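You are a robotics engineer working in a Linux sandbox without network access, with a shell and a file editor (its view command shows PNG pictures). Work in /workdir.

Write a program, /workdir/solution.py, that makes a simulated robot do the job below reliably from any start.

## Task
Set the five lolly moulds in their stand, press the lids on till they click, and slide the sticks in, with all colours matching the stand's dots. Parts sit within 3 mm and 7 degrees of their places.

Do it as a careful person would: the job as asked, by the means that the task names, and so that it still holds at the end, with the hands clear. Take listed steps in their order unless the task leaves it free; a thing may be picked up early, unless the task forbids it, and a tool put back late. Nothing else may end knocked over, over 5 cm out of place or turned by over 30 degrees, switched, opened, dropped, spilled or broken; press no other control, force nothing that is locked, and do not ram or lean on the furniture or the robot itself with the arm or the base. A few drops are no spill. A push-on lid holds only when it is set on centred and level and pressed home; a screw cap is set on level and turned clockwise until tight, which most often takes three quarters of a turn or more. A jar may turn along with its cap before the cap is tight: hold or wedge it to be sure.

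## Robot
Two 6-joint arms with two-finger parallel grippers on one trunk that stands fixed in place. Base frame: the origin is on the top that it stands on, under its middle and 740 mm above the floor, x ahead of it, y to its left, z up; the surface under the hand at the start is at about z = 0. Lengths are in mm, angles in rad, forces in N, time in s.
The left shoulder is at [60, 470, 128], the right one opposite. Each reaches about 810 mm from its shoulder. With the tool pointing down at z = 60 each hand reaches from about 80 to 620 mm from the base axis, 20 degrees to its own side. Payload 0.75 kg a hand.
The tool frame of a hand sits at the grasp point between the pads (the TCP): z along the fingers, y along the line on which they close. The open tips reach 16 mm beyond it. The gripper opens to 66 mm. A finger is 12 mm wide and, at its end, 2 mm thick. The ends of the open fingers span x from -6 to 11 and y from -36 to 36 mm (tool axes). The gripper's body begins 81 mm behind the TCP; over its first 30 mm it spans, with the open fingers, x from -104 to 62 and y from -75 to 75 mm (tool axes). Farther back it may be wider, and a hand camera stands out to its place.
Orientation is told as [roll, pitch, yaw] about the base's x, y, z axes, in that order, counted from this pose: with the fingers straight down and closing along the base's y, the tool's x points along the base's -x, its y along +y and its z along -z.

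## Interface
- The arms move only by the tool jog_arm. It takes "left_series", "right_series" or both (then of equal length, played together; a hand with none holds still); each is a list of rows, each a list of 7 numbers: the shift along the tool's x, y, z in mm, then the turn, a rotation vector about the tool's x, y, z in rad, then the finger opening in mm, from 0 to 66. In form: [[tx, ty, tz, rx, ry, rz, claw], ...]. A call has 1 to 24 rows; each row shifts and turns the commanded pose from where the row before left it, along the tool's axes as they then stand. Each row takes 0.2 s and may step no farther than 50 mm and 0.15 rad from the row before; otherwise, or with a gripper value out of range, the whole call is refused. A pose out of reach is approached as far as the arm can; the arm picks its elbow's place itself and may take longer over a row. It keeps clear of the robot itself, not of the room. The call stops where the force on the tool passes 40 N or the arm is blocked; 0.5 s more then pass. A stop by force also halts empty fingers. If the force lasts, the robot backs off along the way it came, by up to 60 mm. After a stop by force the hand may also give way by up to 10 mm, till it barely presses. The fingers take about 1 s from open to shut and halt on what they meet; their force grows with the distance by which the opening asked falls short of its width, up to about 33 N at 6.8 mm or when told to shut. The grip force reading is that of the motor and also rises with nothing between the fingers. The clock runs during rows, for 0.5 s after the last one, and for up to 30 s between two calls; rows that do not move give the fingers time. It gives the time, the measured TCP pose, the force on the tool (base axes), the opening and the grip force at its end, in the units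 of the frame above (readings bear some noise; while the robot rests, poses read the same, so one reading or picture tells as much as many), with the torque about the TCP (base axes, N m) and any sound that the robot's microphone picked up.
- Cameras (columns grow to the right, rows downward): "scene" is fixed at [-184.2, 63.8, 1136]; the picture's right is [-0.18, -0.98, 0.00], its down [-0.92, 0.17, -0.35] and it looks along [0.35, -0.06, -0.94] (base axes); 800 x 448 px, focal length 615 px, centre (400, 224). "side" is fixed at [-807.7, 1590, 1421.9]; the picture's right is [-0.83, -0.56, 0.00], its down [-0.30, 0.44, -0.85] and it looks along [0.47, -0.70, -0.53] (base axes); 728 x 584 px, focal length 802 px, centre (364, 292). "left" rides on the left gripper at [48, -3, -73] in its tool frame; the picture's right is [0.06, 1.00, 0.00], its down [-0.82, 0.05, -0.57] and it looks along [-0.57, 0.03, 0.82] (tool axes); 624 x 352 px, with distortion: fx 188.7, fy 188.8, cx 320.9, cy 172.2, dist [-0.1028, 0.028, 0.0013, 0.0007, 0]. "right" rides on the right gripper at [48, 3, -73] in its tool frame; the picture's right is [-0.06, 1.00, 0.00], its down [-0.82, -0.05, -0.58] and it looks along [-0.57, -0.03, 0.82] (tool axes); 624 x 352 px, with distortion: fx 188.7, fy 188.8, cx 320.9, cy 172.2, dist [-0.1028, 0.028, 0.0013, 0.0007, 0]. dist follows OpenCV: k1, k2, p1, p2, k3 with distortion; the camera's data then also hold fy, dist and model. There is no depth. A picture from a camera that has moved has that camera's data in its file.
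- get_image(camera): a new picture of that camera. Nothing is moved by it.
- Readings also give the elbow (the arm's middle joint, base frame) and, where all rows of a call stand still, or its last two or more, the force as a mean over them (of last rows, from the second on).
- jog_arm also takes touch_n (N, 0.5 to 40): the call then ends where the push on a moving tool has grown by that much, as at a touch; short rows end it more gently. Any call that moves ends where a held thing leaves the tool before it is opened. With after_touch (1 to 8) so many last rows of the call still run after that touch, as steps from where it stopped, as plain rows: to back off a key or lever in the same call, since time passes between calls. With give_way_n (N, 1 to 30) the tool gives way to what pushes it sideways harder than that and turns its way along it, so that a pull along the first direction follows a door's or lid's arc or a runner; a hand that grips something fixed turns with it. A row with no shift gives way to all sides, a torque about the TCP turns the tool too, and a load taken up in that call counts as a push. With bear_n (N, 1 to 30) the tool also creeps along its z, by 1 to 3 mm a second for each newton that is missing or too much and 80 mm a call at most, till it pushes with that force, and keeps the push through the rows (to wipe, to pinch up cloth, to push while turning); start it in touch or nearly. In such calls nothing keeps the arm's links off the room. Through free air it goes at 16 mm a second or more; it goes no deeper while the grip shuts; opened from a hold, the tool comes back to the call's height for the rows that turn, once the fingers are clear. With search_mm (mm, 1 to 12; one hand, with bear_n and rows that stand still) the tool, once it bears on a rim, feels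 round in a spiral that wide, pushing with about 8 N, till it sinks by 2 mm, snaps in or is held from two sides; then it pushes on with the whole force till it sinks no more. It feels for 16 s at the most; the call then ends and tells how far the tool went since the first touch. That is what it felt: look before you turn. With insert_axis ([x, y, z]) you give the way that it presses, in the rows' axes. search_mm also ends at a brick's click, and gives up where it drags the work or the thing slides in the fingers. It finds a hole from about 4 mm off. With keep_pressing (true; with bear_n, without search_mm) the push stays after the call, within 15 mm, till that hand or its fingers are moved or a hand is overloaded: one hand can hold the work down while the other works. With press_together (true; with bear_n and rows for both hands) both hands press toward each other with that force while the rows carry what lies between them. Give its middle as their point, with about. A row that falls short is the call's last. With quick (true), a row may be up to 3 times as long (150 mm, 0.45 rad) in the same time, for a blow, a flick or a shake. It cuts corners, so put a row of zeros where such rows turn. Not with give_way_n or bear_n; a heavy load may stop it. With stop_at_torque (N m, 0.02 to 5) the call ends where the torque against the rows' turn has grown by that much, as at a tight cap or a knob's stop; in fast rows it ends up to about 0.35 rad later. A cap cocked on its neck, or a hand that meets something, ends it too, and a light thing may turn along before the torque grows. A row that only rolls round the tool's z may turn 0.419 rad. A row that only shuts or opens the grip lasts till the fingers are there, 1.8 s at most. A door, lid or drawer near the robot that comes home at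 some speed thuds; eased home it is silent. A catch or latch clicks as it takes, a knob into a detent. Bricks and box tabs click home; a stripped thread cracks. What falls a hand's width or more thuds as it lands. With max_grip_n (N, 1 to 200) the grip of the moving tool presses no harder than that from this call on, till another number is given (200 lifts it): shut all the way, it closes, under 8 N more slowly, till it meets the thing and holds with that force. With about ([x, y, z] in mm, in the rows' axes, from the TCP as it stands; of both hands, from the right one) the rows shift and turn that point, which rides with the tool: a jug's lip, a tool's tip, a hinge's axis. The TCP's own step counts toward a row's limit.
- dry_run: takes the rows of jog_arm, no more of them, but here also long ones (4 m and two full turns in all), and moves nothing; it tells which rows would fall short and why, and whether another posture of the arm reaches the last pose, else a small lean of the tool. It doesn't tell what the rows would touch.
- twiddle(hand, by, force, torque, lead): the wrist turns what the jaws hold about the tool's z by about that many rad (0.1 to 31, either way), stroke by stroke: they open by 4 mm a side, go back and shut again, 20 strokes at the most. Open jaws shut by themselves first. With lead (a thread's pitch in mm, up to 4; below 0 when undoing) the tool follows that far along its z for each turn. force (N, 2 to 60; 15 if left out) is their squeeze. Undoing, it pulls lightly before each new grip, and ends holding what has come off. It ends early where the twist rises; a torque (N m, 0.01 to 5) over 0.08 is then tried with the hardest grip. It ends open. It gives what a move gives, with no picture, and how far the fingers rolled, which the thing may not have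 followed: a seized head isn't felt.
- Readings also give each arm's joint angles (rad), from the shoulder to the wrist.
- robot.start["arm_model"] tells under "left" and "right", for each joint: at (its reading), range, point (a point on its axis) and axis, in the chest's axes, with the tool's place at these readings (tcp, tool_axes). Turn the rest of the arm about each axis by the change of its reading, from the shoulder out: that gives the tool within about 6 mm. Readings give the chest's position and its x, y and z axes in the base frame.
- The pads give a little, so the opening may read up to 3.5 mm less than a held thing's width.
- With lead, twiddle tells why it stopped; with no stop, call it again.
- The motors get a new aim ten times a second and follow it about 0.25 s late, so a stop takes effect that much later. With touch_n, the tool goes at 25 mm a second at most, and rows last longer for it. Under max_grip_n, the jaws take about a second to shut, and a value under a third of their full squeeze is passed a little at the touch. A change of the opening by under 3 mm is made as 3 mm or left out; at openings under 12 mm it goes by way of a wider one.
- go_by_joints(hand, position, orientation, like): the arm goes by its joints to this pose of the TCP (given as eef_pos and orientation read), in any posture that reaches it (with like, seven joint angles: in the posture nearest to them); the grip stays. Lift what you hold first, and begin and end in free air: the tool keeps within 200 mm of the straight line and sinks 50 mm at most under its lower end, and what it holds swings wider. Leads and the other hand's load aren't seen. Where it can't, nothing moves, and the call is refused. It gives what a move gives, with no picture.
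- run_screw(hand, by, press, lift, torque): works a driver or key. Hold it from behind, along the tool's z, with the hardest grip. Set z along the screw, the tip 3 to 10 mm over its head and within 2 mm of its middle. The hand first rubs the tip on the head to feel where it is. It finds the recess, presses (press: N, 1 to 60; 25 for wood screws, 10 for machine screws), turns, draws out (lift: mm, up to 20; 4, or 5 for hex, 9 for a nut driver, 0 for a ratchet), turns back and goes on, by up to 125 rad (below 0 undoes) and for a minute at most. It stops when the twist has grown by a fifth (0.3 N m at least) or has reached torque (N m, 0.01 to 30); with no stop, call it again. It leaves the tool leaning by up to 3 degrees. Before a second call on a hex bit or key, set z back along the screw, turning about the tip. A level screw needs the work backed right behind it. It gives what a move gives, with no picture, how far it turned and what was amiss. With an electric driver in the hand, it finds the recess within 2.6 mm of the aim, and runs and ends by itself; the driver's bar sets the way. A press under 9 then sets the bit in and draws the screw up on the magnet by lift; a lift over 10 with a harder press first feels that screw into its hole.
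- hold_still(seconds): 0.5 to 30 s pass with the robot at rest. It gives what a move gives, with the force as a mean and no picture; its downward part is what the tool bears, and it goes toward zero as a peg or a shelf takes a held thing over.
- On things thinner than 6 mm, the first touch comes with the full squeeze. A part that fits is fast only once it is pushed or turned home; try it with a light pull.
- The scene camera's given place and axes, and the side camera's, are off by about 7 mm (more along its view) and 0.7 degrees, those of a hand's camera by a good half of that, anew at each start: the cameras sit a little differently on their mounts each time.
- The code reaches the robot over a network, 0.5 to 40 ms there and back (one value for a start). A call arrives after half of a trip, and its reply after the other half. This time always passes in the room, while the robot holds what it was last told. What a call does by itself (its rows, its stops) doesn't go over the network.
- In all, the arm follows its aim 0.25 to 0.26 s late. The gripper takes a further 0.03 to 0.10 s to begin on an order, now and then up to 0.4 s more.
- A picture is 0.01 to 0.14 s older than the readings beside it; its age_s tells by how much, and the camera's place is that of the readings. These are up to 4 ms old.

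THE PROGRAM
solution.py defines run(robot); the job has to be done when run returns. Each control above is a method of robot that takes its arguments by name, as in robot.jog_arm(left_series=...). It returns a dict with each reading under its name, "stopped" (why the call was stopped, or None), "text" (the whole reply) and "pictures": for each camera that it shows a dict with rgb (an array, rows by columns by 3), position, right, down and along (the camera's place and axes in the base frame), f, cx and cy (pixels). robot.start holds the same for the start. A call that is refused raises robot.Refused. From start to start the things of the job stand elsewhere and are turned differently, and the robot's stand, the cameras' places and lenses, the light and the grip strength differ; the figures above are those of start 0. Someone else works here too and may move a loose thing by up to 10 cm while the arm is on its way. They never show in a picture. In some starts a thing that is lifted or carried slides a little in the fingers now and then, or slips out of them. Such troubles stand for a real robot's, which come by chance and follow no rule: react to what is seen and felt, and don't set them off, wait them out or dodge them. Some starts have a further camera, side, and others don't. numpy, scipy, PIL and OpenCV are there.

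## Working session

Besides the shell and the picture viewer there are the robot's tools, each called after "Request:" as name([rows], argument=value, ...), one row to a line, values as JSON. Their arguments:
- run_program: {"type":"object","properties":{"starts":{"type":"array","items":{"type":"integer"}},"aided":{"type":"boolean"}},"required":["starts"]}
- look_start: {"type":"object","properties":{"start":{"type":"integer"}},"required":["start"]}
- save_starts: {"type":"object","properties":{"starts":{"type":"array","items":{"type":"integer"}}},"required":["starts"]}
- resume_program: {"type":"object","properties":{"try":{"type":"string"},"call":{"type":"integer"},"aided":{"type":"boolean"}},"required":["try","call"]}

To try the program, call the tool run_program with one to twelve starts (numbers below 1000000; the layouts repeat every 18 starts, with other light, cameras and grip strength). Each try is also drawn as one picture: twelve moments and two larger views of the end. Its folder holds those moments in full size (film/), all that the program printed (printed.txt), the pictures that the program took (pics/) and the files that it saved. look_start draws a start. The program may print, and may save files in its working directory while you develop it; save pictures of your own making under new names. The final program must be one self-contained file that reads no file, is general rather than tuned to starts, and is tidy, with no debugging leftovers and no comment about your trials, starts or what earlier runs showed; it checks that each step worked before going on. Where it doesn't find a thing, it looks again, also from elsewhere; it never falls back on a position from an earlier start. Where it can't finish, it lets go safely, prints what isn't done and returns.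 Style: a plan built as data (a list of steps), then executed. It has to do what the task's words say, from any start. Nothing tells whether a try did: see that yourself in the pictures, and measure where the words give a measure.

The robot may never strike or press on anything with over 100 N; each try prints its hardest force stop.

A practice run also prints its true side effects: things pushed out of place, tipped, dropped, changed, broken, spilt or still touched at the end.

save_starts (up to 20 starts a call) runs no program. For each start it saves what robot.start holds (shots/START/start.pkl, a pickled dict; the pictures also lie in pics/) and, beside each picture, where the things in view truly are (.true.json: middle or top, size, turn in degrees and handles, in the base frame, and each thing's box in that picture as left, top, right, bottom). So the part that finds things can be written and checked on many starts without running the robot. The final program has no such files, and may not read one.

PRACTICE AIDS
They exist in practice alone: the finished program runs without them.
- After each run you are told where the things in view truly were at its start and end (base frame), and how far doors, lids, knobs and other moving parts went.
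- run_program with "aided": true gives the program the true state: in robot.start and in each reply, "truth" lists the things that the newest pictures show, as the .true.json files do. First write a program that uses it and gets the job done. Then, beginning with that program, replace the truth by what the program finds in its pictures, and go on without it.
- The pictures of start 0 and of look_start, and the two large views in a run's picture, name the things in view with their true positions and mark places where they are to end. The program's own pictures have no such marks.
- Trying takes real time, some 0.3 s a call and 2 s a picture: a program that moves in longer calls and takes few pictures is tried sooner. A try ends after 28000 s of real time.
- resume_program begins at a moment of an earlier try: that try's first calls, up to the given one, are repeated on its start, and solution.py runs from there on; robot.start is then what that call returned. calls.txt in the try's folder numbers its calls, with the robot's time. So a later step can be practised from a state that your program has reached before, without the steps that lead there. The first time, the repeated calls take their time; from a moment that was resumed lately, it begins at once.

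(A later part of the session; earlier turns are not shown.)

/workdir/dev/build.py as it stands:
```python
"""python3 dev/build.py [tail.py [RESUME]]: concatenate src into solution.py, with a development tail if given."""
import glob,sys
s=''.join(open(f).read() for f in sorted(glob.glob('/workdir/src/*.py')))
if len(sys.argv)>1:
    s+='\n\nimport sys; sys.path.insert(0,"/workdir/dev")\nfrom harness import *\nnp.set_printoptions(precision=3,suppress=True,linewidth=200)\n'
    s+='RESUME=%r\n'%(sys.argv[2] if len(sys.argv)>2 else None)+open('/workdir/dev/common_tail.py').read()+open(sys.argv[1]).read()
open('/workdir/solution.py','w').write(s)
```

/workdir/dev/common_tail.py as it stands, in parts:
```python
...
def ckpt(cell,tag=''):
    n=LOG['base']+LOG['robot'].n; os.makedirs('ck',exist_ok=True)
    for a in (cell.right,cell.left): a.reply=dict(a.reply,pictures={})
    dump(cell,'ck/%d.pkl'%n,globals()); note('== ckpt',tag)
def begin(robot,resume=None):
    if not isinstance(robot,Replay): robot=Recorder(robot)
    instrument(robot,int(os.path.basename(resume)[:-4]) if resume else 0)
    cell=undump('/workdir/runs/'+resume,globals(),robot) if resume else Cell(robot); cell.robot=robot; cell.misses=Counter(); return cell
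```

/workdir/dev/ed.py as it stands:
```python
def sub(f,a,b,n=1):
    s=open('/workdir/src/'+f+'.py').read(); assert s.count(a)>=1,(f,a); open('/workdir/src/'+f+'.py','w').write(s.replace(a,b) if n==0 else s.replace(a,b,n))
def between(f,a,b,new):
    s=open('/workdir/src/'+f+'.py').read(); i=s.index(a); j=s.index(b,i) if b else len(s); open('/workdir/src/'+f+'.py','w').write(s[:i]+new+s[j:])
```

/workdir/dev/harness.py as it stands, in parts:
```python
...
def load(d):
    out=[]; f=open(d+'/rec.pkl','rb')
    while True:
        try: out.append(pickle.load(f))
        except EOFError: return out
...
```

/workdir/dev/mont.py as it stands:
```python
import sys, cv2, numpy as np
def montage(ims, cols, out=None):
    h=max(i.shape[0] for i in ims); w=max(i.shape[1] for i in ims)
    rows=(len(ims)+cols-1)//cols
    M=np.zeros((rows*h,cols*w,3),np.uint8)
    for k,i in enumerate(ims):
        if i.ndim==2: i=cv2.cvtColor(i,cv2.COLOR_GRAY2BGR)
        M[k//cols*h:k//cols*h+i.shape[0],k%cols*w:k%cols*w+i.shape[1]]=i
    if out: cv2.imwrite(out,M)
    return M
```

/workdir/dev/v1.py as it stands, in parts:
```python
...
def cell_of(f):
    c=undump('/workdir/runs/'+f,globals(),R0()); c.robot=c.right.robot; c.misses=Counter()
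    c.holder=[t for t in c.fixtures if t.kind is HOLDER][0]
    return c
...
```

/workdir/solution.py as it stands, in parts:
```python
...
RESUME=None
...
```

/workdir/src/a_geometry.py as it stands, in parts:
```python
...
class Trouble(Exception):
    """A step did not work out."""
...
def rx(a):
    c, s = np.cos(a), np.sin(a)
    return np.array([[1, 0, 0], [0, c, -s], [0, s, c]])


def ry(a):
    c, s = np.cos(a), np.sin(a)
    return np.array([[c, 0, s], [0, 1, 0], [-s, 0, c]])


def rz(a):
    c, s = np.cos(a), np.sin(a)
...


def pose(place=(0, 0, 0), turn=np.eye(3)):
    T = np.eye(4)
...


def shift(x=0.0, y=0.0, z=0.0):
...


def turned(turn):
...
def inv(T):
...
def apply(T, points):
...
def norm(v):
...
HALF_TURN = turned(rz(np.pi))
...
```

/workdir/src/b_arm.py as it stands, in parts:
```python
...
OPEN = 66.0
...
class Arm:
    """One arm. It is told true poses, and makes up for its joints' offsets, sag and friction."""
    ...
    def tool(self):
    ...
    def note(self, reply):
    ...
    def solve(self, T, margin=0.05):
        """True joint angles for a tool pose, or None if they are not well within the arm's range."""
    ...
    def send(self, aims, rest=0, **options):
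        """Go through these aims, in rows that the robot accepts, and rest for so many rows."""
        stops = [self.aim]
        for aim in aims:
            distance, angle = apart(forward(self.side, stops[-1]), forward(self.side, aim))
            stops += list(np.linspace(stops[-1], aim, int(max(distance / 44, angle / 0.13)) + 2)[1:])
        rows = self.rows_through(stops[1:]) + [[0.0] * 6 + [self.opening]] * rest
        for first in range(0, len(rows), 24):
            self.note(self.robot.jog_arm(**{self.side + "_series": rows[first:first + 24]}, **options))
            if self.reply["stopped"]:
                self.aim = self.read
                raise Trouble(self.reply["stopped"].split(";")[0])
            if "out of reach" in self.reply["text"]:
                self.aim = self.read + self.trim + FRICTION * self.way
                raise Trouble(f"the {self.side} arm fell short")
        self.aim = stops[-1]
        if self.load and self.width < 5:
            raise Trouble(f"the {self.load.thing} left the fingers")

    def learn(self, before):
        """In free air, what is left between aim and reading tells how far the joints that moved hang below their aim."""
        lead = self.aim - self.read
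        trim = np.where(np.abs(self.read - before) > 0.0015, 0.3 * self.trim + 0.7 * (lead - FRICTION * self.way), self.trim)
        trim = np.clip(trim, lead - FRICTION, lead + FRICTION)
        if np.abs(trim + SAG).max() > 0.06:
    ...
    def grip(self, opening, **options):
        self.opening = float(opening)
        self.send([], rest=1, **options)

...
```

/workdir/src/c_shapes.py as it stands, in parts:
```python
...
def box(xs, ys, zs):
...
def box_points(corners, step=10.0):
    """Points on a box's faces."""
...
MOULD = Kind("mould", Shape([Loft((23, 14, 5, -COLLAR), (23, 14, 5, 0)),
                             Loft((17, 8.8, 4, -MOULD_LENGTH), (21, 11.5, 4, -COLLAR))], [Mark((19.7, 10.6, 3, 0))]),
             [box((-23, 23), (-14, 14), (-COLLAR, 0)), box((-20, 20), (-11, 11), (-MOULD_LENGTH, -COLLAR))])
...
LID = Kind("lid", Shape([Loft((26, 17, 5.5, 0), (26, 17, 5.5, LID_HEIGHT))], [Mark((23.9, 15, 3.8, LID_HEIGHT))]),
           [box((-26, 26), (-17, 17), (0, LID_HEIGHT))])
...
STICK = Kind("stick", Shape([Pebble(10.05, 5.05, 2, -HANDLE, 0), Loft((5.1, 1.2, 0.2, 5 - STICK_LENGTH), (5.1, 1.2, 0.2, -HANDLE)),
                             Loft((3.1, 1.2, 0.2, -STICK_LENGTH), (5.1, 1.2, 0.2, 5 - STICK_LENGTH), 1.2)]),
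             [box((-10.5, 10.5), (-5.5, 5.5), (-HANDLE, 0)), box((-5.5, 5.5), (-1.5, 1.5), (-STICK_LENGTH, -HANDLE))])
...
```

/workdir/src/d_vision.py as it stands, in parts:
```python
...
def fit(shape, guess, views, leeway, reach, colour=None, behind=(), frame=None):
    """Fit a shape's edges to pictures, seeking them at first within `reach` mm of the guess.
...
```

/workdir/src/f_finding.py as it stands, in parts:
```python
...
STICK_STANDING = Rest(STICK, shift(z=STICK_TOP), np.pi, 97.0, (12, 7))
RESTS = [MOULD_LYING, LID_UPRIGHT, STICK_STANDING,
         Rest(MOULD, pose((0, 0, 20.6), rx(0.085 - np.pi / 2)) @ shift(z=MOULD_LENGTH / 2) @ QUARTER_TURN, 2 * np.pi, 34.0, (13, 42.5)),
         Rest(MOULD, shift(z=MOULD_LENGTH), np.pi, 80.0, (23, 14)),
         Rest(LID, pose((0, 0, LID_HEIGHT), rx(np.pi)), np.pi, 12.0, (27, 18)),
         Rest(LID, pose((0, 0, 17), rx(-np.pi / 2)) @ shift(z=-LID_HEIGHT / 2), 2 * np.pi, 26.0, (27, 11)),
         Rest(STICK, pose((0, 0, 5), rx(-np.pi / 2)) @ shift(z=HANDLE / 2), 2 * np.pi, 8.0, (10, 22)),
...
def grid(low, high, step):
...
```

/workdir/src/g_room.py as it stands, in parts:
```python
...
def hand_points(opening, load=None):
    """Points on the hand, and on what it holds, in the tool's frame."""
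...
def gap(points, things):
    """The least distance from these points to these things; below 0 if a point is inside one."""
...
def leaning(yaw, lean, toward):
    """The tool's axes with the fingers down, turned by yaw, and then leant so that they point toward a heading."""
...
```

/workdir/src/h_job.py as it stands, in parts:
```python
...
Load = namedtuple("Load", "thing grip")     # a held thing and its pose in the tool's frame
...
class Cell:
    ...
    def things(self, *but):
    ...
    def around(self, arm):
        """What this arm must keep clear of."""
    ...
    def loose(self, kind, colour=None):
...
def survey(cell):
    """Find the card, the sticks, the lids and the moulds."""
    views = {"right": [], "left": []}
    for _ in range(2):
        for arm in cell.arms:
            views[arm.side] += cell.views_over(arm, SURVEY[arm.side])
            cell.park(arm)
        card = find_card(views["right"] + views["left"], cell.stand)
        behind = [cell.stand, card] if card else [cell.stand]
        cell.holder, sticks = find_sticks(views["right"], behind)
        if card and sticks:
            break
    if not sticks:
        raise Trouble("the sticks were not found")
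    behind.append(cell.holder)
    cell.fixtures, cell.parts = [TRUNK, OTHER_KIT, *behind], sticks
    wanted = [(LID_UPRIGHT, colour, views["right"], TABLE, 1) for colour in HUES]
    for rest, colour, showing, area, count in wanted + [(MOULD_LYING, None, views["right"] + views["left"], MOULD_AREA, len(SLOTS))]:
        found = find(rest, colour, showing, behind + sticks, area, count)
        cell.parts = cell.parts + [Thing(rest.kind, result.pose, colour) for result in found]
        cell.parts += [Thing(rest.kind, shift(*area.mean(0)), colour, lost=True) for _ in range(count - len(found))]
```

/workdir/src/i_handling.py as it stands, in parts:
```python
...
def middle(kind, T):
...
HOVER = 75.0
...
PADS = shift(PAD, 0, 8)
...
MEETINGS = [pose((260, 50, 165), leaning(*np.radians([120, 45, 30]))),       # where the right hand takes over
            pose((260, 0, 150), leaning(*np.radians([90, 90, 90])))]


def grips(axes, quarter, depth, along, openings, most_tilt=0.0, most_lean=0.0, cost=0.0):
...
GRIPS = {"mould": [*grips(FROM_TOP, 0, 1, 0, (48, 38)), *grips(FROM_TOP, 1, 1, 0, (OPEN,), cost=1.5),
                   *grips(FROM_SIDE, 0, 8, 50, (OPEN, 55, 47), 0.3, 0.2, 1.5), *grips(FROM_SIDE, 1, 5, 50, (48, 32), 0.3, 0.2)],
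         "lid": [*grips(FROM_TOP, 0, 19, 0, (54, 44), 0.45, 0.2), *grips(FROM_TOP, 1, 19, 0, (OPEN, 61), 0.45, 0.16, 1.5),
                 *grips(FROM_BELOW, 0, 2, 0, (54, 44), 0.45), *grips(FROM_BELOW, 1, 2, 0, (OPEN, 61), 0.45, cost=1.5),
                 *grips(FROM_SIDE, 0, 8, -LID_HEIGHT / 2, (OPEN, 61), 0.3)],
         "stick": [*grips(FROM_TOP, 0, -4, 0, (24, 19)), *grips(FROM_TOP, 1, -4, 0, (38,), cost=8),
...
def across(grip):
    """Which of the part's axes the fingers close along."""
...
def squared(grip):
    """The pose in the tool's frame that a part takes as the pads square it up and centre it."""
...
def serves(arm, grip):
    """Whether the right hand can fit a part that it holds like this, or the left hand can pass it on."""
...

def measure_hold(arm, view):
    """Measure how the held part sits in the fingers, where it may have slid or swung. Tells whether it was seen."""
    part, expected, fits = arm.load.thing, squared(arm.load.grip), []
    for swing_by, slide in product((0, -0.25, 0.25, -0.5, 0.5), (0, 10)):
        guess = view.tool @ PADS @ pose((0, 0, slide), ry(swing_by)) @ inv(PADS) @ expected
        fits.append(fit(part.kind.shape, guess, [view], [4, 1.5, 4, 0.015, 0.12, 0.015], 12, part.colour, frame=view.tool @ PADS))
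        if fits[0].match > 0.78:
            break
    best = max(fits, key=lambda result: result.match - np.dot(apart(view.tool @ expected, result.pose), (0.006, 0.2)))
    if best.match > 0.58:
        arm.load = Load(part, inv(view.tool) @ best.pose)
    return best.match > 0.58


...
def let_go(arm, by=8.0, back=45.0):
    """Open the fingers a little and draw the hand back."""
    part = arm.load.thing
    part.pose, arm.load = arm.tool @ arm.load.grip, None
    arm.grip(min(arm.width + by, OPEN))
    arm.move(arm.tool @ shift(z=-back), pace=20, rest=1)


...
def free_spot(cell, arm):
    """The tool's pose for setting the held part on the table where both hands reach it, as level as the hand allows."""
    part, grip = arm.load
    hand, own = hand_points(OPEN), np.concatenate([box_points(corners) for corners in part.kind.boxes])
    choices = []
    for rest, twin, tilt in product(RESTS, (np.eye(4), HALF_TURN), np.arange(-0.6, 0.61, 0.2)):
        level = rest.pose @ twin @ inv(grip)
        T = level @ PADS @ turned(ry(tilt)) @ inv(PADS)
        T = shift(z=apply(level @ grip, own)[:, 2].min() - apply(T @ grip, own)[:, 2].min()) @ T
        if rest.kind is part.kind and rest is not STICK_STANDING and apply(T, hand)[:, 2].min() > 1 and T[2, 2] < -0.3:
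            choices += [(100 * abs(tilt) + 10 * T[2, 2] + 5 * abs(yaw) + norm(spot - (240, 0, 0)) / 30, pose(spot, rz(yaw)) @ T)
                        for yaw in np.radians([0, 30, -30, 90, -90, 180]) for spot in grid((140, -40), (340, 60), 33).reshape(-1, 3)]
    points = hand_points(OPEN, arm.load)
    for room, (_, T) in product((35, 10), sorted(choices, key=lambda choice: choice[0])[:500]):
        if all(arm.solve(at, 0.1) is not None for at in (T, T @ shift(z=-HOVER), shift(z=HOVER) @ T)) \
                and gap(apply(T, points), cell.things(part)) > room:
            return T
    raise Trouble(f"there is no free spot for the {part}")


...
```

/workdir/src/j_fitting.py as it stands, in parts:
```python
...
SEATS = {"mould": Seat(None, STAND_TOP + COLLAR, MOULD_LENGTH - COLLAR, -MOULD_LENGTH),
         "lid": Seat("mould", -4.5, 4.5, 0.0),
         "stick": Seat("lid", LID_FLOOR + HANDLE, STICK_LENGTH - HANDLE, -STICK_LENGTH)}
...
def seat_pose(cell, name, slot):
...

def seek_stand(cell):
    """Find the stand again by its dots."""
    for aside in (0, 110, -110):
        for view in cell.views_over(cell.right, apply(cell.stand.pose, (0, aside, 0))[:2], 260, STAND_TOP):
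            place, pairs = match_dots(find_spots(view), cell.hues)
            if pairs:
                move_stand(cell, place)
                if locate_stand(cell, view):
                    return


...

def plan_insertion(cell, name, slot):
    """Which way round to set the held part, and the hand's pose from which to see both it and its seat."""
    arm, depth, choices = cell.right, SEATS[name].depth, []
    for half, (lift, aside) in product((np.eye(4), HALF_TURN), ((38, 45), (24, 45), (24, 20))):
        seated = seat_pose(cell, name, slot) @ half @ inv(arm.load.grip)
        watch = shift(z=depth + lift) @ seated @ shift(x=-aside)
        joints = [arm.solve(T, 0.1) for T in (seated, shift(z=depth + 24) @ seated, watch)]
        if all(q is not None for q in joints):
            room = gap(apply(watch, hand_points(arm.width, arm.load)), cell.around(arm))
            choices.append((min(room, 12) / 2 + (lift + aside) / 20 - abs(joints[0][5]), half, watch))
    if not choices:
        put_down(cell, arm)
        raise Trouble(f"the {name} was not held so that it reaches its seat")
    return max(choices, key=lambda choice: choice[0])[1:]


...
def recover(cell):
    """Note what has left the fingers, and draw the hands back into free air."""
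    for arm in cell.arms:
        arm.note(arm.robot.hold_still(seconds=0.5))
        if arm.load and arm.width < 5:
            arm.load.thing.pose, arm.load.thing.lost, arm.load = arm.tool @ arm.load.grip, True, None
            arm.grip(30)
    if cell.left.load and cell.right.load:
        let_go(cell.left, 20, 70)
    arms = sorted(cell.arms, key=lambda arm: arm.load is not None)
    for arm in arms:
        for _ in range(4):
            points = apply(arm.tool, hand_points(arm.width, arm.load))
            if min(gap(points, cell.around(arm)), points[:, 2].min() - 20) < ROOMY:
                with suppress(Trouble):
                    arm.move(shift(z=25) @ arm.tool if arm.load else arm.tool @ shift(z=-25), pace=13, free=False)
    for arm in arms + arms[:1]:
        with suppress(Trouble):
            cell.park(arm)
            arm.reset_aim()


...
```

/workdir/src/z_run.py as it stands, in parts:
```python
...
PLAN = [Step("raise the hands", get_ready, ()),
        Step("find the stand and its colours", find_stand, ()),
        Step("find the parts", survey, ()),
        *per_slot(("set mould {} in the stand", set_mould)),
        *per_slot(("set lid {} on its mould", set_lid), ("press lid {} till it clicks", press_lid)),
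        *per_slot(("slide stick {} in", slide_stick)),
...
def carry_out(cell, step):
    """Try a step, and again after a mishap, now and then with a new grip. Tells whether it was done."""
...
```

```bash
cd /workdir; grep -v "sightings\|settle" runs/021_start33/log.txt | sed -n 1,42p | cut -c1-170;  grep -v "sightings" runs/021_start33/log.txt | grep -A22 "ckpt set lid 5" | cut -c1-170; python3 - <<'EOF'
exec(open('/workdir/dev/core.py').read())
L=load('runs/021_start33')
k=[n for n,(m,kw,r) in enumerate(L) if m=='jog_arm' and r['stopped'] and 'force' in r['stopped']]; print(k)
for n in range(k[0]-6,k[0]+4):
    m,kw,r=L[n]; print(n,m,len(kw.get('right_series',[])),r.get('right_eef_pos'),r.get('right_orientation'),r.get('right_joint angles'),r.get('right_wrist_force'),r.get('right_width'))
print(np.array(L[k[0]][1]['right_series']))
EOF
```

```text
101 == ckpt set mould 1 in the stand t=94
105 fit locate None m 0.89 n 244 [0.4 0.6 -0.2 | -0.0 0.1 0.0] at [ 213.  -111.7   14.5]
107 fit locate None m 0.91 n 245 [0.7 -0.6 0.2 | -0.5 0.2 -0.3] at [ 213.9 -112.3   14.3]
109 grip right 0 {'max_grip_n': 10.0} -> 40.3 8.2 None
110 STOP right stopped in row 5 (right hand): the held thing left the tool; the commanded pose is now the measured one
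110 TROUBLE set mould 1 in the stand Trouble('stopped in row 5 (right hand): the held thing left the tool') ['set_mould', 'place', 'fetch', 'pick', 'move', 'follow', 'sen
116 == ckpt recovered
117 fit measure_hold None m 0.38 n 67 [6.5 -2.6 5.5 | 0.0 -4.2 -0.2] at [ 344.  -390.9  281.3]
117 fit measure_hold None m 0.33 n 93 [-2.3 -1.0 1.4 | 0.1 -5.5 0.2] at [ 353.  -386.7  276.8]
117 fit measure_hold None m 0.39 n 65 [3.7 2.2 -3.9 | -0.0 -1.1 -0.1] at [ 344.  -386.4  300.6]
117 fit measure_hold None m 0.37 n 65 [-0.6 -1.0 2.0 | 0.1 -0.0 -0.3] at [ 349.5 -387.5  284. ]
117 fit measure_hold None m 0.39 n 104 [4.9 2.2 -1.1 | -0.0 -10.5 0.4] at [ 343.7 -386.5  280.7]
117 fit measure_hold None m 0.33 n 97 [-6.8 -0.7 2.8 | 0.0 -3.9 -0.4] at [ 355.4 -384.9  261.5]
117 fit measure_hold None m 0.40 n 65 [0.2 -2.4 0.4 | 0.1 -0.4 -0.1] at [ 345.1 -391.   307.9]
117 fit measure_hold None m 0.35 n 68 [2.8 -1.3 1.9 | 0.1 -1.2 0.0] at [ 342.5 -390.5  297. ]
117 fit measure_hold None m 0.35 n 93 [2.2 1.6 -4.4 | 0.0 5.1 0.5] at [ 336.7 -389.   259.7]
117 fit measure_hold None m 0.37 n 95 [-3.9 2.5 -0.0 | -0.1 1.4 0.7] at [ 344.2 -385.6  248.2]
119 TROUBLE set mould 1 in the stand Trouble('the mould left the fingers') ['set_mould', 'place', 'fetch', 'put_down', 'travel', 'follow', 'send']
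121 grip right 30 {} -> 29.9 0.1 None
127 == ckpt recovered
144 fit look_closely None m 0.88 n 669 [-0.0 0.0 0.0 | 0.3 0.6 0.1] at [ 228.9 -118.    14.8]
148 fit locate None m 0.95 n 252 [0.3 0.3 0.7 | -0.5 -0.0 0.0] at [ 229.2 -117.7   15.2]
150 fit locate None m 0.97 n 251 [0.1 -0.3 -0.1 | -0.3 -0.1 -0.2] at [ 229.5 -118.1   14.9]
153 grip right 0 {'max_grip_n': 10.0} -> 40.0 8.8 None
155 fit measure_hold None m 0.59 n 205 [0.2 -0.5 -2.1 | -1.8 4.3 -0.4] at [ 231.4 -118.3   94.2]
155 fit measure_hold None m 0.58 n 217 [-0.3 -2.6 -7.8 | -0.9 -1.0 -0.1] at [ 234.3 -117.1   95.9]
155 fit measure_hold None m 0.55 n 171 [2.4 -3.0 -4.7 | -0.2 -8.6 0.5] at [ 228.1 -125.4  121. ]
155 fit measure_hold None m 0.59 n 184 [2.2 -0.2 2.3 | -0.4 -9.5 0.7] at [ 230.5 -118.2  106.6]
155 fit measure_hold None m 0.58 n 204 [0.3 -0.4 -2.3 | -1.4 -9.7 -0.3] at [ 231.4 -118.5   94.1]
155 fit measure_hold None m 0.58 n 216 [2.3 -2.8 -8.6 | -0.7 -15.3 0.0] at [ 234.3 -117.6   96.9]
155 fit measure_hold None m 0.57 n 171 [2.2 -3.1 -5.6 | -0.4 2.1 0.7] at [ 227.1 -126.8  125.1]
155 fit measure_hold None m 0.60 n 187 [-0.2 0.0 4.0 | -0.6 2.4 1.0] at [ 230.5 -118.2  107.1]
155 fit measure_hold None m 0.58 n 181 [-6.7 0.4 -4.0 | -1.2 -10.4 0.4] at [ 233.6 -115.5   85.7]
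155 fit measure_hold None m 0.55 n 216 [3.5 -2.6 -6.2 | -1.1 -21.4 -0.4] at [ 235.1 -117.6   87.1]
159 fit measure_hold None m 0.62 n 209 [-0.0 -0.3 -0.0 | -1.0 -0.9 0.2] at [169.9   1.6  34.8]
159 fit measure_hold None m 0.61 n 217 [5.0 -0.1 2.2 | -0.4 -21.6 0.7] at [170.4   0.5  42.7]
159 fit measure_hold None m 0.65 n 208 [0.0 -0.4 -0.6 | -1.5 13.2 0.0] at [169.9   1.4  35.5]
159 fit measure_hold None m 0.57 n 224 [2.4 0.3 3.7 | -0.1 -7.4 0.6] at [170.    1.5  40.9]
159 fit measure_hold None m 0.63 n 205 [0.6 -0.3 -4.0 | -1.1 -8.6 -0.2] at [169.4  -0.6  32. ]
159 fit measure_hold None m 0.51 n 224 [1.2 -1.2 -0.4 | -1.6 -12.2 -0.1] at [170.1   5.6  23.5]
159 fit measure_hold None m 0.60 n 217 [1.5 -0.3 10.0 | -0.8 6.8 0.6] at [170.6  -0.2  44.3]
159 fit measure_hold None m 0.60 n 185 [0.2 -0.1 2.0 | -0.5 6.0 0.8] at [170.5   0.4  43.3]
482 == ckpt set lid 5 on its mould t=545
486 fit locate blue m 0.99 n 154 [-0.0 -0.1 2.7 | -0.0 0.0 -0.7] at [   2.1 -590.2    1.6]
488 fit locate blue m 1.00 n 154 [-0.0 0.4 -0.6 | 0.0 -0.0 -0.1] at [   2.1 -589.8    1. ]
490 settle right 1 [-0.3 -0.1 0.0 | -0.1 0.2 0.2]
491 grip right 0 {'max_grip_n': 18.0} -> 51.8 16.2 None
496 fit measure_hold blue m 0.63 n 142 [-3.2 0.3 16.6 | -0.1 -1.7 0.3] at [ 305.7 -330.2  106.2]
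496 fit measure_hold blue m 0.76 n 146 [-4.2 1.5 10.9 | -0.1 -13.0 0.4] at [ 304.5 -326.   100.9]
496 fit measure_hold blue m 0.73 n 161 [-1.5 -0.4 7.6 | 0.2 -19.6 0.4] at [ 306.6 -322.   115.1]
496 fit measure_hold blue m 0.96 n 151 [4.7 -1.4 -6.3 | 0.1 -24.5 0.3] at [ 307.7 -321.4  120.6]
496 fit measure_hold blue m 0.60 n 159 [-3.6 0.0 4.2 | 0.1 -0.4 0.4] at [ 306.  -328.7  119.3]
496 fit measure_hold blue m 0.80 n 182 [-4.1 0.9 12.0 | -0.1 -11.8 0.4] at [ 305.  -329.9  100.6]
496 fit measure_hold blue m 0.96 n 151 [0.6 -1.4 2.7 | -0.1 -10.3 0.3] at [ 307.7 -321.4  120.7]
496 fit measure_hold blue m 0.96 n 151 [2.3 -1.4 -7.1 | 0.0 -10.2 0.3] at [ 307.7 -321.4  120.6]
496 fit measure_hold blue m 0.60 n 163 [-4.5 -2.0 4.8 | -0.1 -7.9 0.1] at [ 308.  -329.3  119.3]
496 fit measure_hold blue m 0.64 n 186 [-1.2 -0.8 8.7 | -0.0 -15.8 0.4] at [ 306.7 -332.9  105.7]
496 fit locate_stand None m 0.99 n 191 [0.3 0.3 -0.5 | -0.0 0.0 -0.1] at [ 306.9 -265.5   -0. ]
496 fit locate_seated None m 0.84 n 135 [0.7 0.5 -1.1 | -0.0 0.0 -0.2] at [ 307.5 -364.9   97.9]
498 STOP right stopped in row 4 (right hand): the force on the tool passed its limit at 59 N (the readings are from after the stop); the commanded pose is now the measure
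498 TROUBLE set lid 5 on its mould Trouble('stopped in row 4 (right hand): the force on the tool passed its limit at 59 N (the readings are from after the stop)') ['set_l
507 == ckpt recovered
508 fit measure_hold blue m 0.99 n 151 [0.1 -1.4 -0.1 | -0.2 -0.2 0.3] at [ 302.6 -403.3  269.2]
512 fit measure_hold blue m 0.95 n 151 [-0.1 -1.4 0.1 | -0.1 0.0 0.3] at [245.5 -49.9  37.2]
514 grip right 63.8 {} -> 63.7 0.0 None
[498]
492 jog_arm 5 [-1.6, -597.4, 97.5] [-0.012, 0.297, -1.675] [-1.908, -0.426, 0.0, 2.471, -0.082, 1.384, -0.209] [-1.9, -2.0, -5.1] 51.8
493 dry_run 16 None None None None None
494 jog_arm 24 [318.2, -470.1, 134.2] [-0.002, 0.324, 0.856] [0.161, -0.117, 0.0, 2.061, -0.209, 1.452, -0.646] [-4.9, -0.7, -0.6] 51.8
495 jog_arm 8 [307.8, -319.2, 142.5] [0.0, 0.344, 1.545] [0.719, -0.037, 0.0, 1.946, -0.253, 1.475, -0.771] [-3.2, -6.2, -0.2] 51.8
496 get_image 0 None None None None None
497 jog_arm 12 [304.5, -343.5, 142.7] [-0.038, 0.976, 1.548] [0.881, 0.211, 0.0, 1.901, -0.593, 1.824, -0.592] [-0.7, -0.3, 18.5] 51.8
498 jog_arm 4 [306.9, -338.8, 136.9] [-0.046, 0.941, 1.558] [0.885, 0.211, 0.0, 1.901, -0.585, 1.785, -0.593] [-0.1, 0.2, 2.8] 51.8
499 hold_still 0 [306.8, -338.3, 138.2] [-0.044, 0.939, 1.564] [0.887, 0.208, 0.0, 1.899, -0.585, 1.789, -0.599] [-1.5, -0.9, 4.2] 51.8
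500 hold_still 0 [306.7, -338.2, 138.5] [-0.044, 0.939, 1.566] [0.887, 0.206, 0.0, 1.899, -0.585, 1.789, -0.599] [-1.4, 0.0, 4.0] 51.8
501 jog_arm 2 [307.7, -339.6, 162.4] [-0.042, 0.951, 1.569] [0.885, 0.175, 0.0, 1.864, -0.606, 1.854, -0.644] [-1.8, 0.6, -4.0] 51.8
[[-4.779 -2.099  7.2   -0.007  0.003  0.003  0.   ]
 [-4.793 -0.837  5.883 -0.004  0.007 -0.001  0.   ]
 [-4.838 -0.866  5.842 -0.004  0.007 -0.001  0.   ]
 [ 0.     0.     0.     0.     0.     0.     0.   ]]
```

```bash
cd /workdir && python3 - <<'EOF'
exec(open('/workdir/dev/core.py').read())
L=load('runs/021_start33')
for n in range(108,121):
    m,kw,r=L[n]; print(n,m,list(kw)[:2],r.get('clock'),r.get('right_eef_pos'),r.get('right_width'),r.get('right_grip_force'),r.get('heard'))
for n in range(491,496):
    m,kw,r=L[n]; print(n,m,r.get('right_eef_pos'),r.get('right_width'),r.get('right_grip_force'),r.get('heard'))
import glob
G=[sorted(glob.glob('runs/021_start33/fits/%04d*'%n)) for n in (105,107,150,155,159,486,488,496)]
montage([cv2.imread(g[3 if len(g)>9 and '496' in g[0] else 0]) for g in G],4,'/workdir/v/a.png')
EOF
```

```text
108 jog_arm ['right_series'] 124.0 [207.2, -159.6, 24.8] 55.1 0.1 None
109 jog_arm ['right_series', 'max_grip_n'] 125.9 [207.7, -160.4, 24.7] 40.3 8.2 None
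110 jog_arm ['right_series'] 127.9 [209.6, -158.2, 101.2] 23.0 0.0 None
111 hold_still ['seconds'] 128.9 [209.7, -158.4, 101.3] 6.1 0.1 None
112 hold_still ['seconds'] 129.9 [209.5, -158.6, 101.3] 0.0 5.9 None
113 go_by_joints ['hand', 'position'] 130.7 [209.5, -158.5, 101.3] 0.0 5.9 None
114 dry_run ['right_series'] None None None None None
115 jog_arm ['right_series'] 134.5 [302.4, -403.0, 293.7] 0.0 6.4 None
116 go_by_joints ['hand', 'position'] 135.2 [302.4, -403.0, 294.3] 0.0 6.0 None
117 get_image ['camera'] None None None None None
118 dry_run ['right_series'] None None None None None
119 jog_arm ['right_series'] 139.2 [178.6, -42.1, 105.9] 0.0 5.9 None
120 hold_still ['seconds'] 140.2 [178.7, -41.9, 105.9] 0.0 6.6 None
491 jog_arm [-1.3, -596.5, 20.2] 51.8 16.2 None
492 jog_arm [-1.6, -597.4, 97.5] 51.8 15.8 None
493 dry_run None None None None
494 jog_arm [318.2, -470.1, 134.2] 51.8 15.4 None
495 jog_arm [307.8, -319.2, 142.5] 51.8 15.7 None
```

View /workdir/v/a.png

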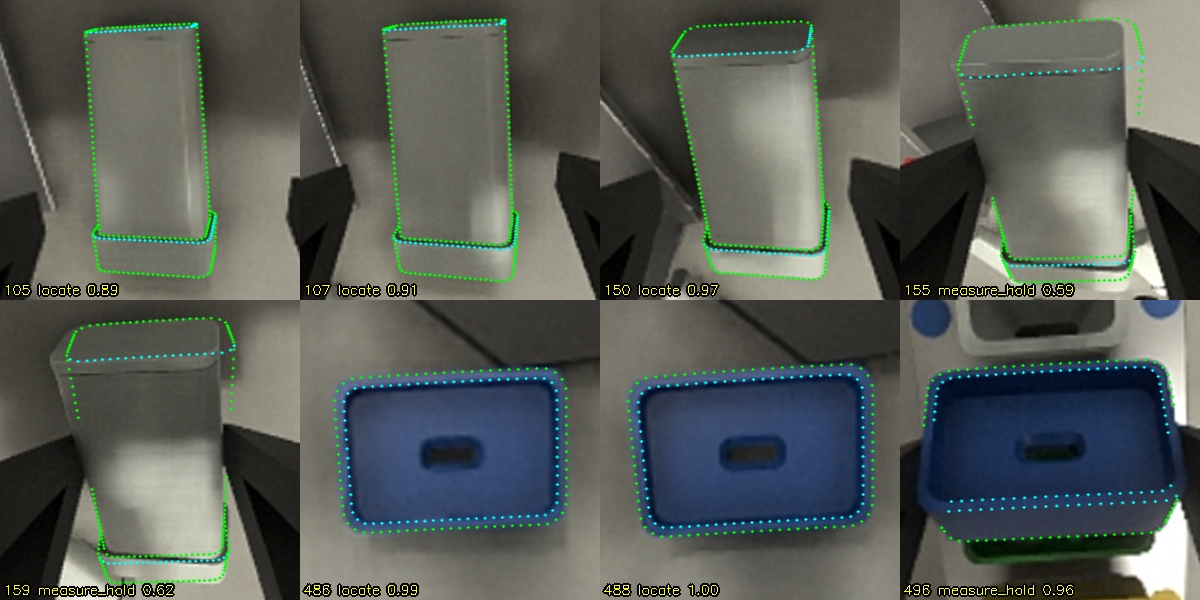

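```bash
cd /workdir && cat > /tmp/e5.py <<'EOF'
exec(open('/workdir/dev/ed.py').read())
sub('b_arm','''            if self.reply["stopped"]:
                self.aim = self.read
''','''            if self.reply["stopped"]:
                self.aim = self.read
                if self.load and f"({self.side} hand): the held thing left" in self.reply["stopped"]:
                    self.lose_load()
''')
sub('b_arm','''        if self.load and self.width < 5:
            raise Trouble(f"the {self.load.thing} left the fingers")
''','''        if self.load and self.width < 5:
            self.lose_load()
            raise Trouble("the held thing left the fingers")

    def lose_load(self):
        part, grip = self.load
        part.pose, part.lost, self.load = self.tool @ grip, True, None
''')
between('j_fitting','''    for arm in cell.arms:
        arm.note(arm.robot.hold_still''','    if cell.left.load and cell.right.load','''    reply = cell.robot.hold_still(seconds=1.5)
    for arm in cell.arms:
        arm.note(reply)
        if arm.load and arm.width < 5:
            arm.lose_load()
        if not arm.load and not arm.opening:
            arm.grip(max(arm.width + 8, 30))
''')
sub('b_arm','self.opening = float(opening)','self.opening = float(min(opening, OPEN))')
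sub('i_handling','arm.grip(min(arm.width + by, OPEN))','arm.grip(arm.width + by)')
between('i_handling','def measure_hold','    best = max(fits, key=lambda result: result.match - np','''def measure_hold(arm, view):
    """Measure how the held part sits in the fingers, where it may have slid, swung or rolled. Tells whether it was seen."""
    part, expected, fits = *arm.load, []
    for roll, swing_by, slide in [(0, *both) for both in product((0, -0.3, 0.3, -0.6, 0.6), (0, 10))] + [(-0.17, 0, 0), (0.17, 0, 0)]:
        guess = view.tool @ PADS @ pose((0, 0, slide), rx(roll) @ ry(swing_by)) @ inv(PADS) @ expected
        fits.append(fit(part.kind.shape, guess, [view], [4, 1.5, 4, 0.015 + abs(roll) / 4, 0.12, 0.015], 12, part.colour,
                        frame=view.tool @ PADS))
        if fits[0].match > 0.78:
            break
''')
between('i_handling','    choices = []\n    for rest, twin, tilt','    raise Trouble(f"there is no free spot','''    rooms = [(gap(spot + box_points(box((-25, 25), (-25, 25), (5, 5))), cell.things(part)), spot) for spot in SHARED_SPOTS]
    choices = []
    for rest, twin, tilt in product(RESTS, (np.eye(4), HALF_TURN), np.arange(-0.6, 0.61, 0.2)):
        level = rest.pose @ twin @ inv(grip)
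        T = level @ PADS @ turned(ry(tilt)) @ inv(PADS)
        T = shift(z=apply(level @ grip, own)[:, 2].min() - apply(T @ grip, own)[:, 2].min()) @ T
        if rest.kind is part.kind and rest is not STICK_STANDING and apply(T, hand)[:, 2].min() > 1 and T[2, 2] < -0.3:
            choices += [(100 * abs(tilt) + 10 * T[2, 2] + 3 * abs(yaw) + norm(spot - (240, 0, 0)) / 30 - min(room, 50) / 4,
                         pose(spot, rz(yaw)) @ T) for yaw in np.radians([0, 45, -45, 90, -90, 180]) for room, spot in rooms if room > 10]
    points = hand_points(min(arm.width + 12, OPEN), arm.load)
    for room, (_, T) in product((20, 6), sorted(choices, key=lambda choice: choice[0])[:1500]):
        if all(arm.solve(at, 0.1) is not None for at in (T, T @ shift(z=-HOVER), shift(z=HOVER) @ T)) \\
                and gap(apply(T, points), cell.things(part)) > room:
            return T
''')
sub('i_handling','''       pose((260, 0, 150), leaning(*np.radians([90, 90, 90])))]
''','''       pose((260, 0, 150), leaning(*np.radians([90, 90, 90])))]
SHARED_SPOTS = grid((110, -120), (440, 120), 30).reshape(-1, 3)              # both hands reach these
''')
between('j_fitting','def plan_insertion','    if not choices:','''def has_room(cell, seated):
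    """Whether the right hand can bring what it holds down to this pose of the tool, and open there."""
    arm = cell.right
    return (all(arm.solve(shift(z=lift) @ seated, 0.1) is not None for lift in (0, 40))
            and gap(apply(seated, hand_points(arm.width + 8)), cell.around(arm)) > -3)


def plan_insertion(cell, name, slot):
    """Which way round to set the held part, and the hand's pose from which to see both it and its seat."""
    arm, depth, choices = cell.right, SEATS[name].depth, []
    for half, (lift, aside) in product((np.eye(4), HALF_TURN), ((38, 45), (24, 45), (24, 20))):
        seated = seat_pose(cell, name, slot) @ half @ inv(arm.load.grip)
        watch = shift(z=depth + lift) @ seated @ shift(x=-aside)
        joints = [arm.solve(T, 0.1) for T in (shift(z=depth + 24) @ seated, watch)]
        if all(q is not None for q in joints) and has_room(cell, seated):
            room = gap(apply(watch, hand_points(arm.width, arm.load)), cell.around(arm))
            choices.append((min(room, 12) / 2 + (lift + aside) / 20 - abs(joints[0][5]), half, watch))
''')
sub('j_fitting','''        seek_stand(cell)
        return False
''','''        seek_stand(cell)
        return False
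    if not has_room(cell, tool_at(0)):
        return False
''')
EOF
python3 /tmp/e5.py; cat > /tmp/x.py <<'EOF'
exec(open('/workdir/dev/v1.py').read().split("if __name__")[0])
import re
# hand's room at the seats, with the grips held in real runs
for run in ['021_start22']:
    f=sorted(glob.glob(f'runs/{run}/ck/*.pkl'),key=lambda f:int(os.path.basename(f)[:-4]))[1]; c=cell_of(f[5:]); t=time.time()
    T=free_spot(c,c.right); print(T,time.time()-t)
c=cell_of('021_start33/ck/507.pkl'); print(c.right.load.grip)
for half in (np.eye(4),HALF_TURN):
    s=seat_pose(c,'lid',4)@half@inv(c.right.load.grip); print(gap(apply(s,hand_points(c.right.width+8)),c.around(c.right)),has_room(c,s))
c=cell_of('021_start21/ck/101.pkl')
for kind in (MOULD,LID,STICK):
  for slot in range(5):
    p=[p for p in c.parts if p.kind is kind and p not in c.placed.values() and (kind is MOULD or p.colour==c.colours[slot])][0]
    if slot==3:
      out=[]
      for g in GRIPS[kind.name]:
        if serves(c.right,g.pose):
          c.right.load=Load(p,squared(g.pose)); c.right.width=np.diff(kind.boxes[0],axis=0)[0,across(g.pose)]
          out.append((int(across(g.pose)),round(np.degrees(np.arccos(-c.right.load.grip[2,2]))),round(max(gap(apply(seat_pose(c,kind.name,slot)@half@inv(c.right.load.grip),hand_points(c.right.width+8)),c.around(c.right)) for half in (np.eye(4),HALF_TURN)),0)))
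      print(kind.name,sorted(set(out)))
    c.right.load=None; p.pose=seat_pose(c,kind.name,slot); c.placed[kind.name,slot]=p
EOF
python3 /tmp/x.py | sed 's/np.float64//g'
```

```text
[[ -0.008   1.     -0.005 171.492]
 [  0.963   0.009   0.268 106.997]
 [  0.268  -0.003  -0.964  22.44 ]
 [  0.      0.      0.      1.   ]] 0.14478635787963867
[[ 0.006 -0.553  0.833 -3.615]
 [-1.    -0.004  0.005 -1.428]
 [ 0.    -0.833 -0.553 20.451]
 [ 0.     0.     0.     1.   ]]
-24.30999736289423 False
5.439997151994646 True
mould [(0, 0, (0.0)), (1, 0, (0.0))]
lid [(0, 0, (7.0)), (0, 9, (7.0)), (0, 17, (7.0)), (0, 26, (7.0)), (1, 0, (4.0)), (1, 0, (5.0)), (1, 9, (3.0)), (1, 9, (4.0)), (1, 9, (5.0)), (1, 17, (3.0)), (1, 17, (4.0)), (1, 17, (5.0)), (1, 26, (2.0)), (1, 26, (3.0)), (1, 26, (4.0))]
stick [(0, 0, (17.0)), (1, 0, (17.0))]
```

```bash
cd /workdir && cat > dev/tail_drop.py <<'EOF'
CAP[:]=[3500,3300]
def run(robot):
    cell=begin(robot,RESUME); first=getattr(cell,'step',0); t0=time.time()
    G=globals(); att0=attempt; G['TRIES']=4
    rng=np.random.default_rng(int(abs(cell.right.read.sum())*1e4)+OPTS.get('seed',0)); plan={}
    def att1(cell,title,action,arguments=()):
        def act(*a):
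            try: action(*a)
            except Exception as e: note('TROUBLE',title,repr(e),[f.name for f in traceback.extract_tb(e.__traceback__)][1:]); raise
        ok=att0(cell,title,act,arguments)
        if title=='draw back': ckpt(cell,'recovered')
        return ok
    G['attempt']=att1
    fol0=Arm.follow
    def fol1(s,path,rest=0,free=True):
        if s.load and free and plan.get('rows') is not None:
            if len(path)<=plan['rows']: plan['rows']-=len(path)
            else:
                j=plan['rows']; plan['rows']=None; part=s.load.thing
                if j: fol0(s,path[:j])
                note('DROP',part,s.side,'at',middle(part.kind,s.tool@s.load.grip).round())
                s.opening=min(s.width+7,66); fol0(s,path[j:j+2],3); s.grip(0)
        return fol0(s,path,rest,free)
    Arm.follow=fol1
    look0=Arm.look
    def look1(s):
        v=look0(s); return v
    dead=set()
    for k,step in enumerate(PLAN):
        if k<first: continue
        cell.step=k
        if step.arguments and step.arguments[0] in dead: continue
        if k>2: ckpt(cell,'%s t=%d'%(step.title,time.time()-t0))
        span={set_mould:42,set_lid:22,slide_stick:26}.get(step.action)
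        plan['rows']=int(rng.integers(3,span)) if span and step.action.__name__ in OPTS['drop'] else None
        if not carry_out(cell,step):
            print('NOT DONE',step.title); note('NOTDONE',step.title)
            if not step.arguments: return
            dead.add(step.arguments[0])
            if step.action is set_mould:
                gone=[p for p in cell.loose(MOULD) if p.lost]
                if gone: cell.parts.remove(gone[0])
        if step.title==OPTS.get('until'): break
    print('END',dead)
OPTS=dict(drop=('set_mould','set_lid','slide_stick'))
EOF
python3 dev/build.py dev/tail_drop.py
```

```text
(no output)
```

Request:
run_program(starts=[23,24], aided=true)

```text
start 23: the program ran to its end; ended at 1908 s after 1521 calls; force stops 1, the hardest at 44 N; side effects: none; picture: runs/022_start23/film.png
truly, at the start (base frame, mm): lolly mould middle [160.0, -56.0, 12.0], turned 119.0 degrees; lolly stick middle [419.0, -526.0, 58.0], turned -82.0 degrees; lolly mould middle [305.0, -12.0, 12.0], turned 77.0 degrees; lolly stick middle [405.0, -425.0, 58.0], turned -82.0 degrees; lolly mould middle [392.0, -14.0, 12.0], turned 104.0 degrees; lolly stick middle [424.0, -560.0, 58.0], turned -82.0 degrees; lolly mould middle [173.0, 118.0, 12.0], turned 83.0 degrees; lolly stick middle [414.0, -492.0, 58.0], turned -82.0 degrees; lolly mould middle [292.0, 137.0, 12.0], turned 81.0 degrees; lolly stick middle [410.0, -459.0, 58.0], turned -82.0 degrees; mould lid middle [544.0, -445.0, 9.0], turned 66.0 degrees; mould lid middle [254.0, -426.0, 9.0], turned 166.0 degrees; mould lid middle [225.0, -497.0, 9.0], turned -88.0 degrees; mould lid middle [213.0, -171.0, 9.0], turned -163.0 degrees; mould lid middle [332.0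, -561.0, 9.0], turned -33.0 degrees; ice block middle [470.0, 560.0, 44.0], turned -90.0 degrees
truly, at the end (base frame, mm): 
set mould 1 in the stand: the held thing left the fingers
set mould 2 in the stand: the held thing left the fingers
set mould 3 in the stand: the held thing left the fingers
set mould 4 in the stand: the held thing left the fingers
set mould 5 in the stand: the held thing left the fingers
set lid 1 on its mould: the red lid is not where it was
set lid 1 on its mould: the held thing left the fingers
press lid 1 till it clicks: the red lid did not click
press lid 1 till it clicks: the red lid did not click
press lid 1 till it clicks: the red lid did not click
press lid 1 till it clicks: the red lid did not click
NOT DONE press lid 1 till it clicks
set lid 2 on its mould: the held thing left the fingers
set lid 3 on its mould: the right arm is held up
set lid 3 on its mould: the yellow lid is not seen in the fingers
set lid 3 on its mould: the yellow lid is not seen in the fingers
set lid 3 on its mould: the yellow lid is not seen in the fingers
NOT DONE set lid 3 on its mould
set lid 4 on its mould: the held thing left the fingers
set lid 4 on its mould: the green lid is not in its seat
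set lid 5 on its mould: the held thing left the fingers
press lid 5 till it clicks: the blue lid did not click
press lid 5 till it clicks: stopped in row 5 (right hand): the force on the tool passed its limit at 44 N (the readings are from after the stop)
press lid 5 till it clicks: the blue lid did not click
press lid 5 till it clicks: the blue lid did not click
NOT DONE press lid 5 till it clicks
slide stick 2 in: the held thing left the fingers
slide stick 2 in: there is no way to grip the orange stick
slide stick 2 in: there is no way to grip the orange stick
slide stick 2 in: there is no way to grip the orange stick
NOT DONE slide stick 2 in
slide stick 4 in: the held thing left the fingers
END {0, 1, 2, 4}

start 24: the program ran to its end; ended at 2118 s after 1629 calls; force stops 4, the hardest at 44 N; side effects: none; picture: runs/022_start24/film.png
truly, at the start (base frame, mm): lolly mould middle [174.0, -25.0, 12.0], turned 72.0 degrees; lolly stick middle [496.0, -496.0, 58.0], turned -91.0 degrees; lolly mould middle [348.0, -17.0, 12.0], turned 82.0 degrees; lolly stick middle [498.0, -394.0, 58.0], turned -91.0 degrees; lolly mould middle [458.0, -19.0, 12.0], turned 75.0 degrees; lolly stick middle [495.0, -530.0, 58.0], turned -91.0 degrees; lolly mould middle [276.0, 39.0, 12.0], turned 83.0 degrees; lolly stick middle [497.0, -462.0, 58.0], turned -91.0 degrees; lolly mould middle [308.0, 151.0, 12.0], turned 54.0 degrees; lolly stick middle [498.0, -428.0, 58.0], turned -91.0 degrees; mould lid middle [245.0, -405.0, 9.0], turned -138.0 degrees; mould lid middle [348.0, -480.0, 9.0], turned -155.0 degrees; mould lid middle [233.0, -263.0, 9.0], turned -129.0 degrees; mould lid middle [477.0, -178.0, 9.0], turned -171.0 degrees;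 mould lid middle [476.0, -284.0, 9.0], turned 140.0 degrees; ice block middle [470.0, 560.0, 44.0], turned -90.0 degrees
truly, at the end (base frame, mm): 
set mould 1 in the stand: the held thing left the fingers
set mould 1 in the stand: there is no way to grip the mould
set mould 2 in the stand: the held thing left the fingers
set mould 3 in the stand: the held thing left the fingers
set mould 4 in the stand: the held thing left the fingers
set mould 5 in the stand: the held thing left the fingers
set lid 1 on its mould: the held thing left the fingers
press lid 1 till it clicks: the red lid did not click
press lid 1 till it clicks: the red lid did not click
press lid 1 till it clicks: the red lid did not click
press lid 1 till it clicks: the red lid did not click
NOT DONE press lid 1 till it clicks
set lid 2 on its mould: the orange lid is not in its seat
set lid 2 on its mould: there is no way to grip the orange lid
set lid 2 on its mould: there is no way to grip the orange lid
set lid 2 on its mould: there is no way to grip the orange lid
NOT DONE set lid 2 on its mould
set lid 3 on its mould: the held thing left the fingers
set lid 4 on its mould: the right arm is held up
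set lid 4 on its mould: the right arm is held up
set lid 4 on its mould: the right arm is held up
set lid 4 on its mould: the held thing left the fingers
NOT DONE set lid 4 on its mould
set lid 5 on its mould: the held thing left the fingers
press lid 5 till it clicks: the blue lid did not click
press lid 5 till it clicks: stopped in row 5 (right hand): the force on the tool passed its limit at 44 N (the readings are from after the stop)
press lid 5 till it clicks: stopped in row 5 (right hand): the force on the tool passed its limit at 44 N (the readings are from after the stop)
press lid 5 till it clicks: stopped in row 5 (right hand): the force on the tool passed its limit at 40 N (the readings are from after the stop)
NOT DONE press lid 5 till it clicks
slide stick 3 in: the held thing left the fingers
END {0, 1, 3, 4}
```

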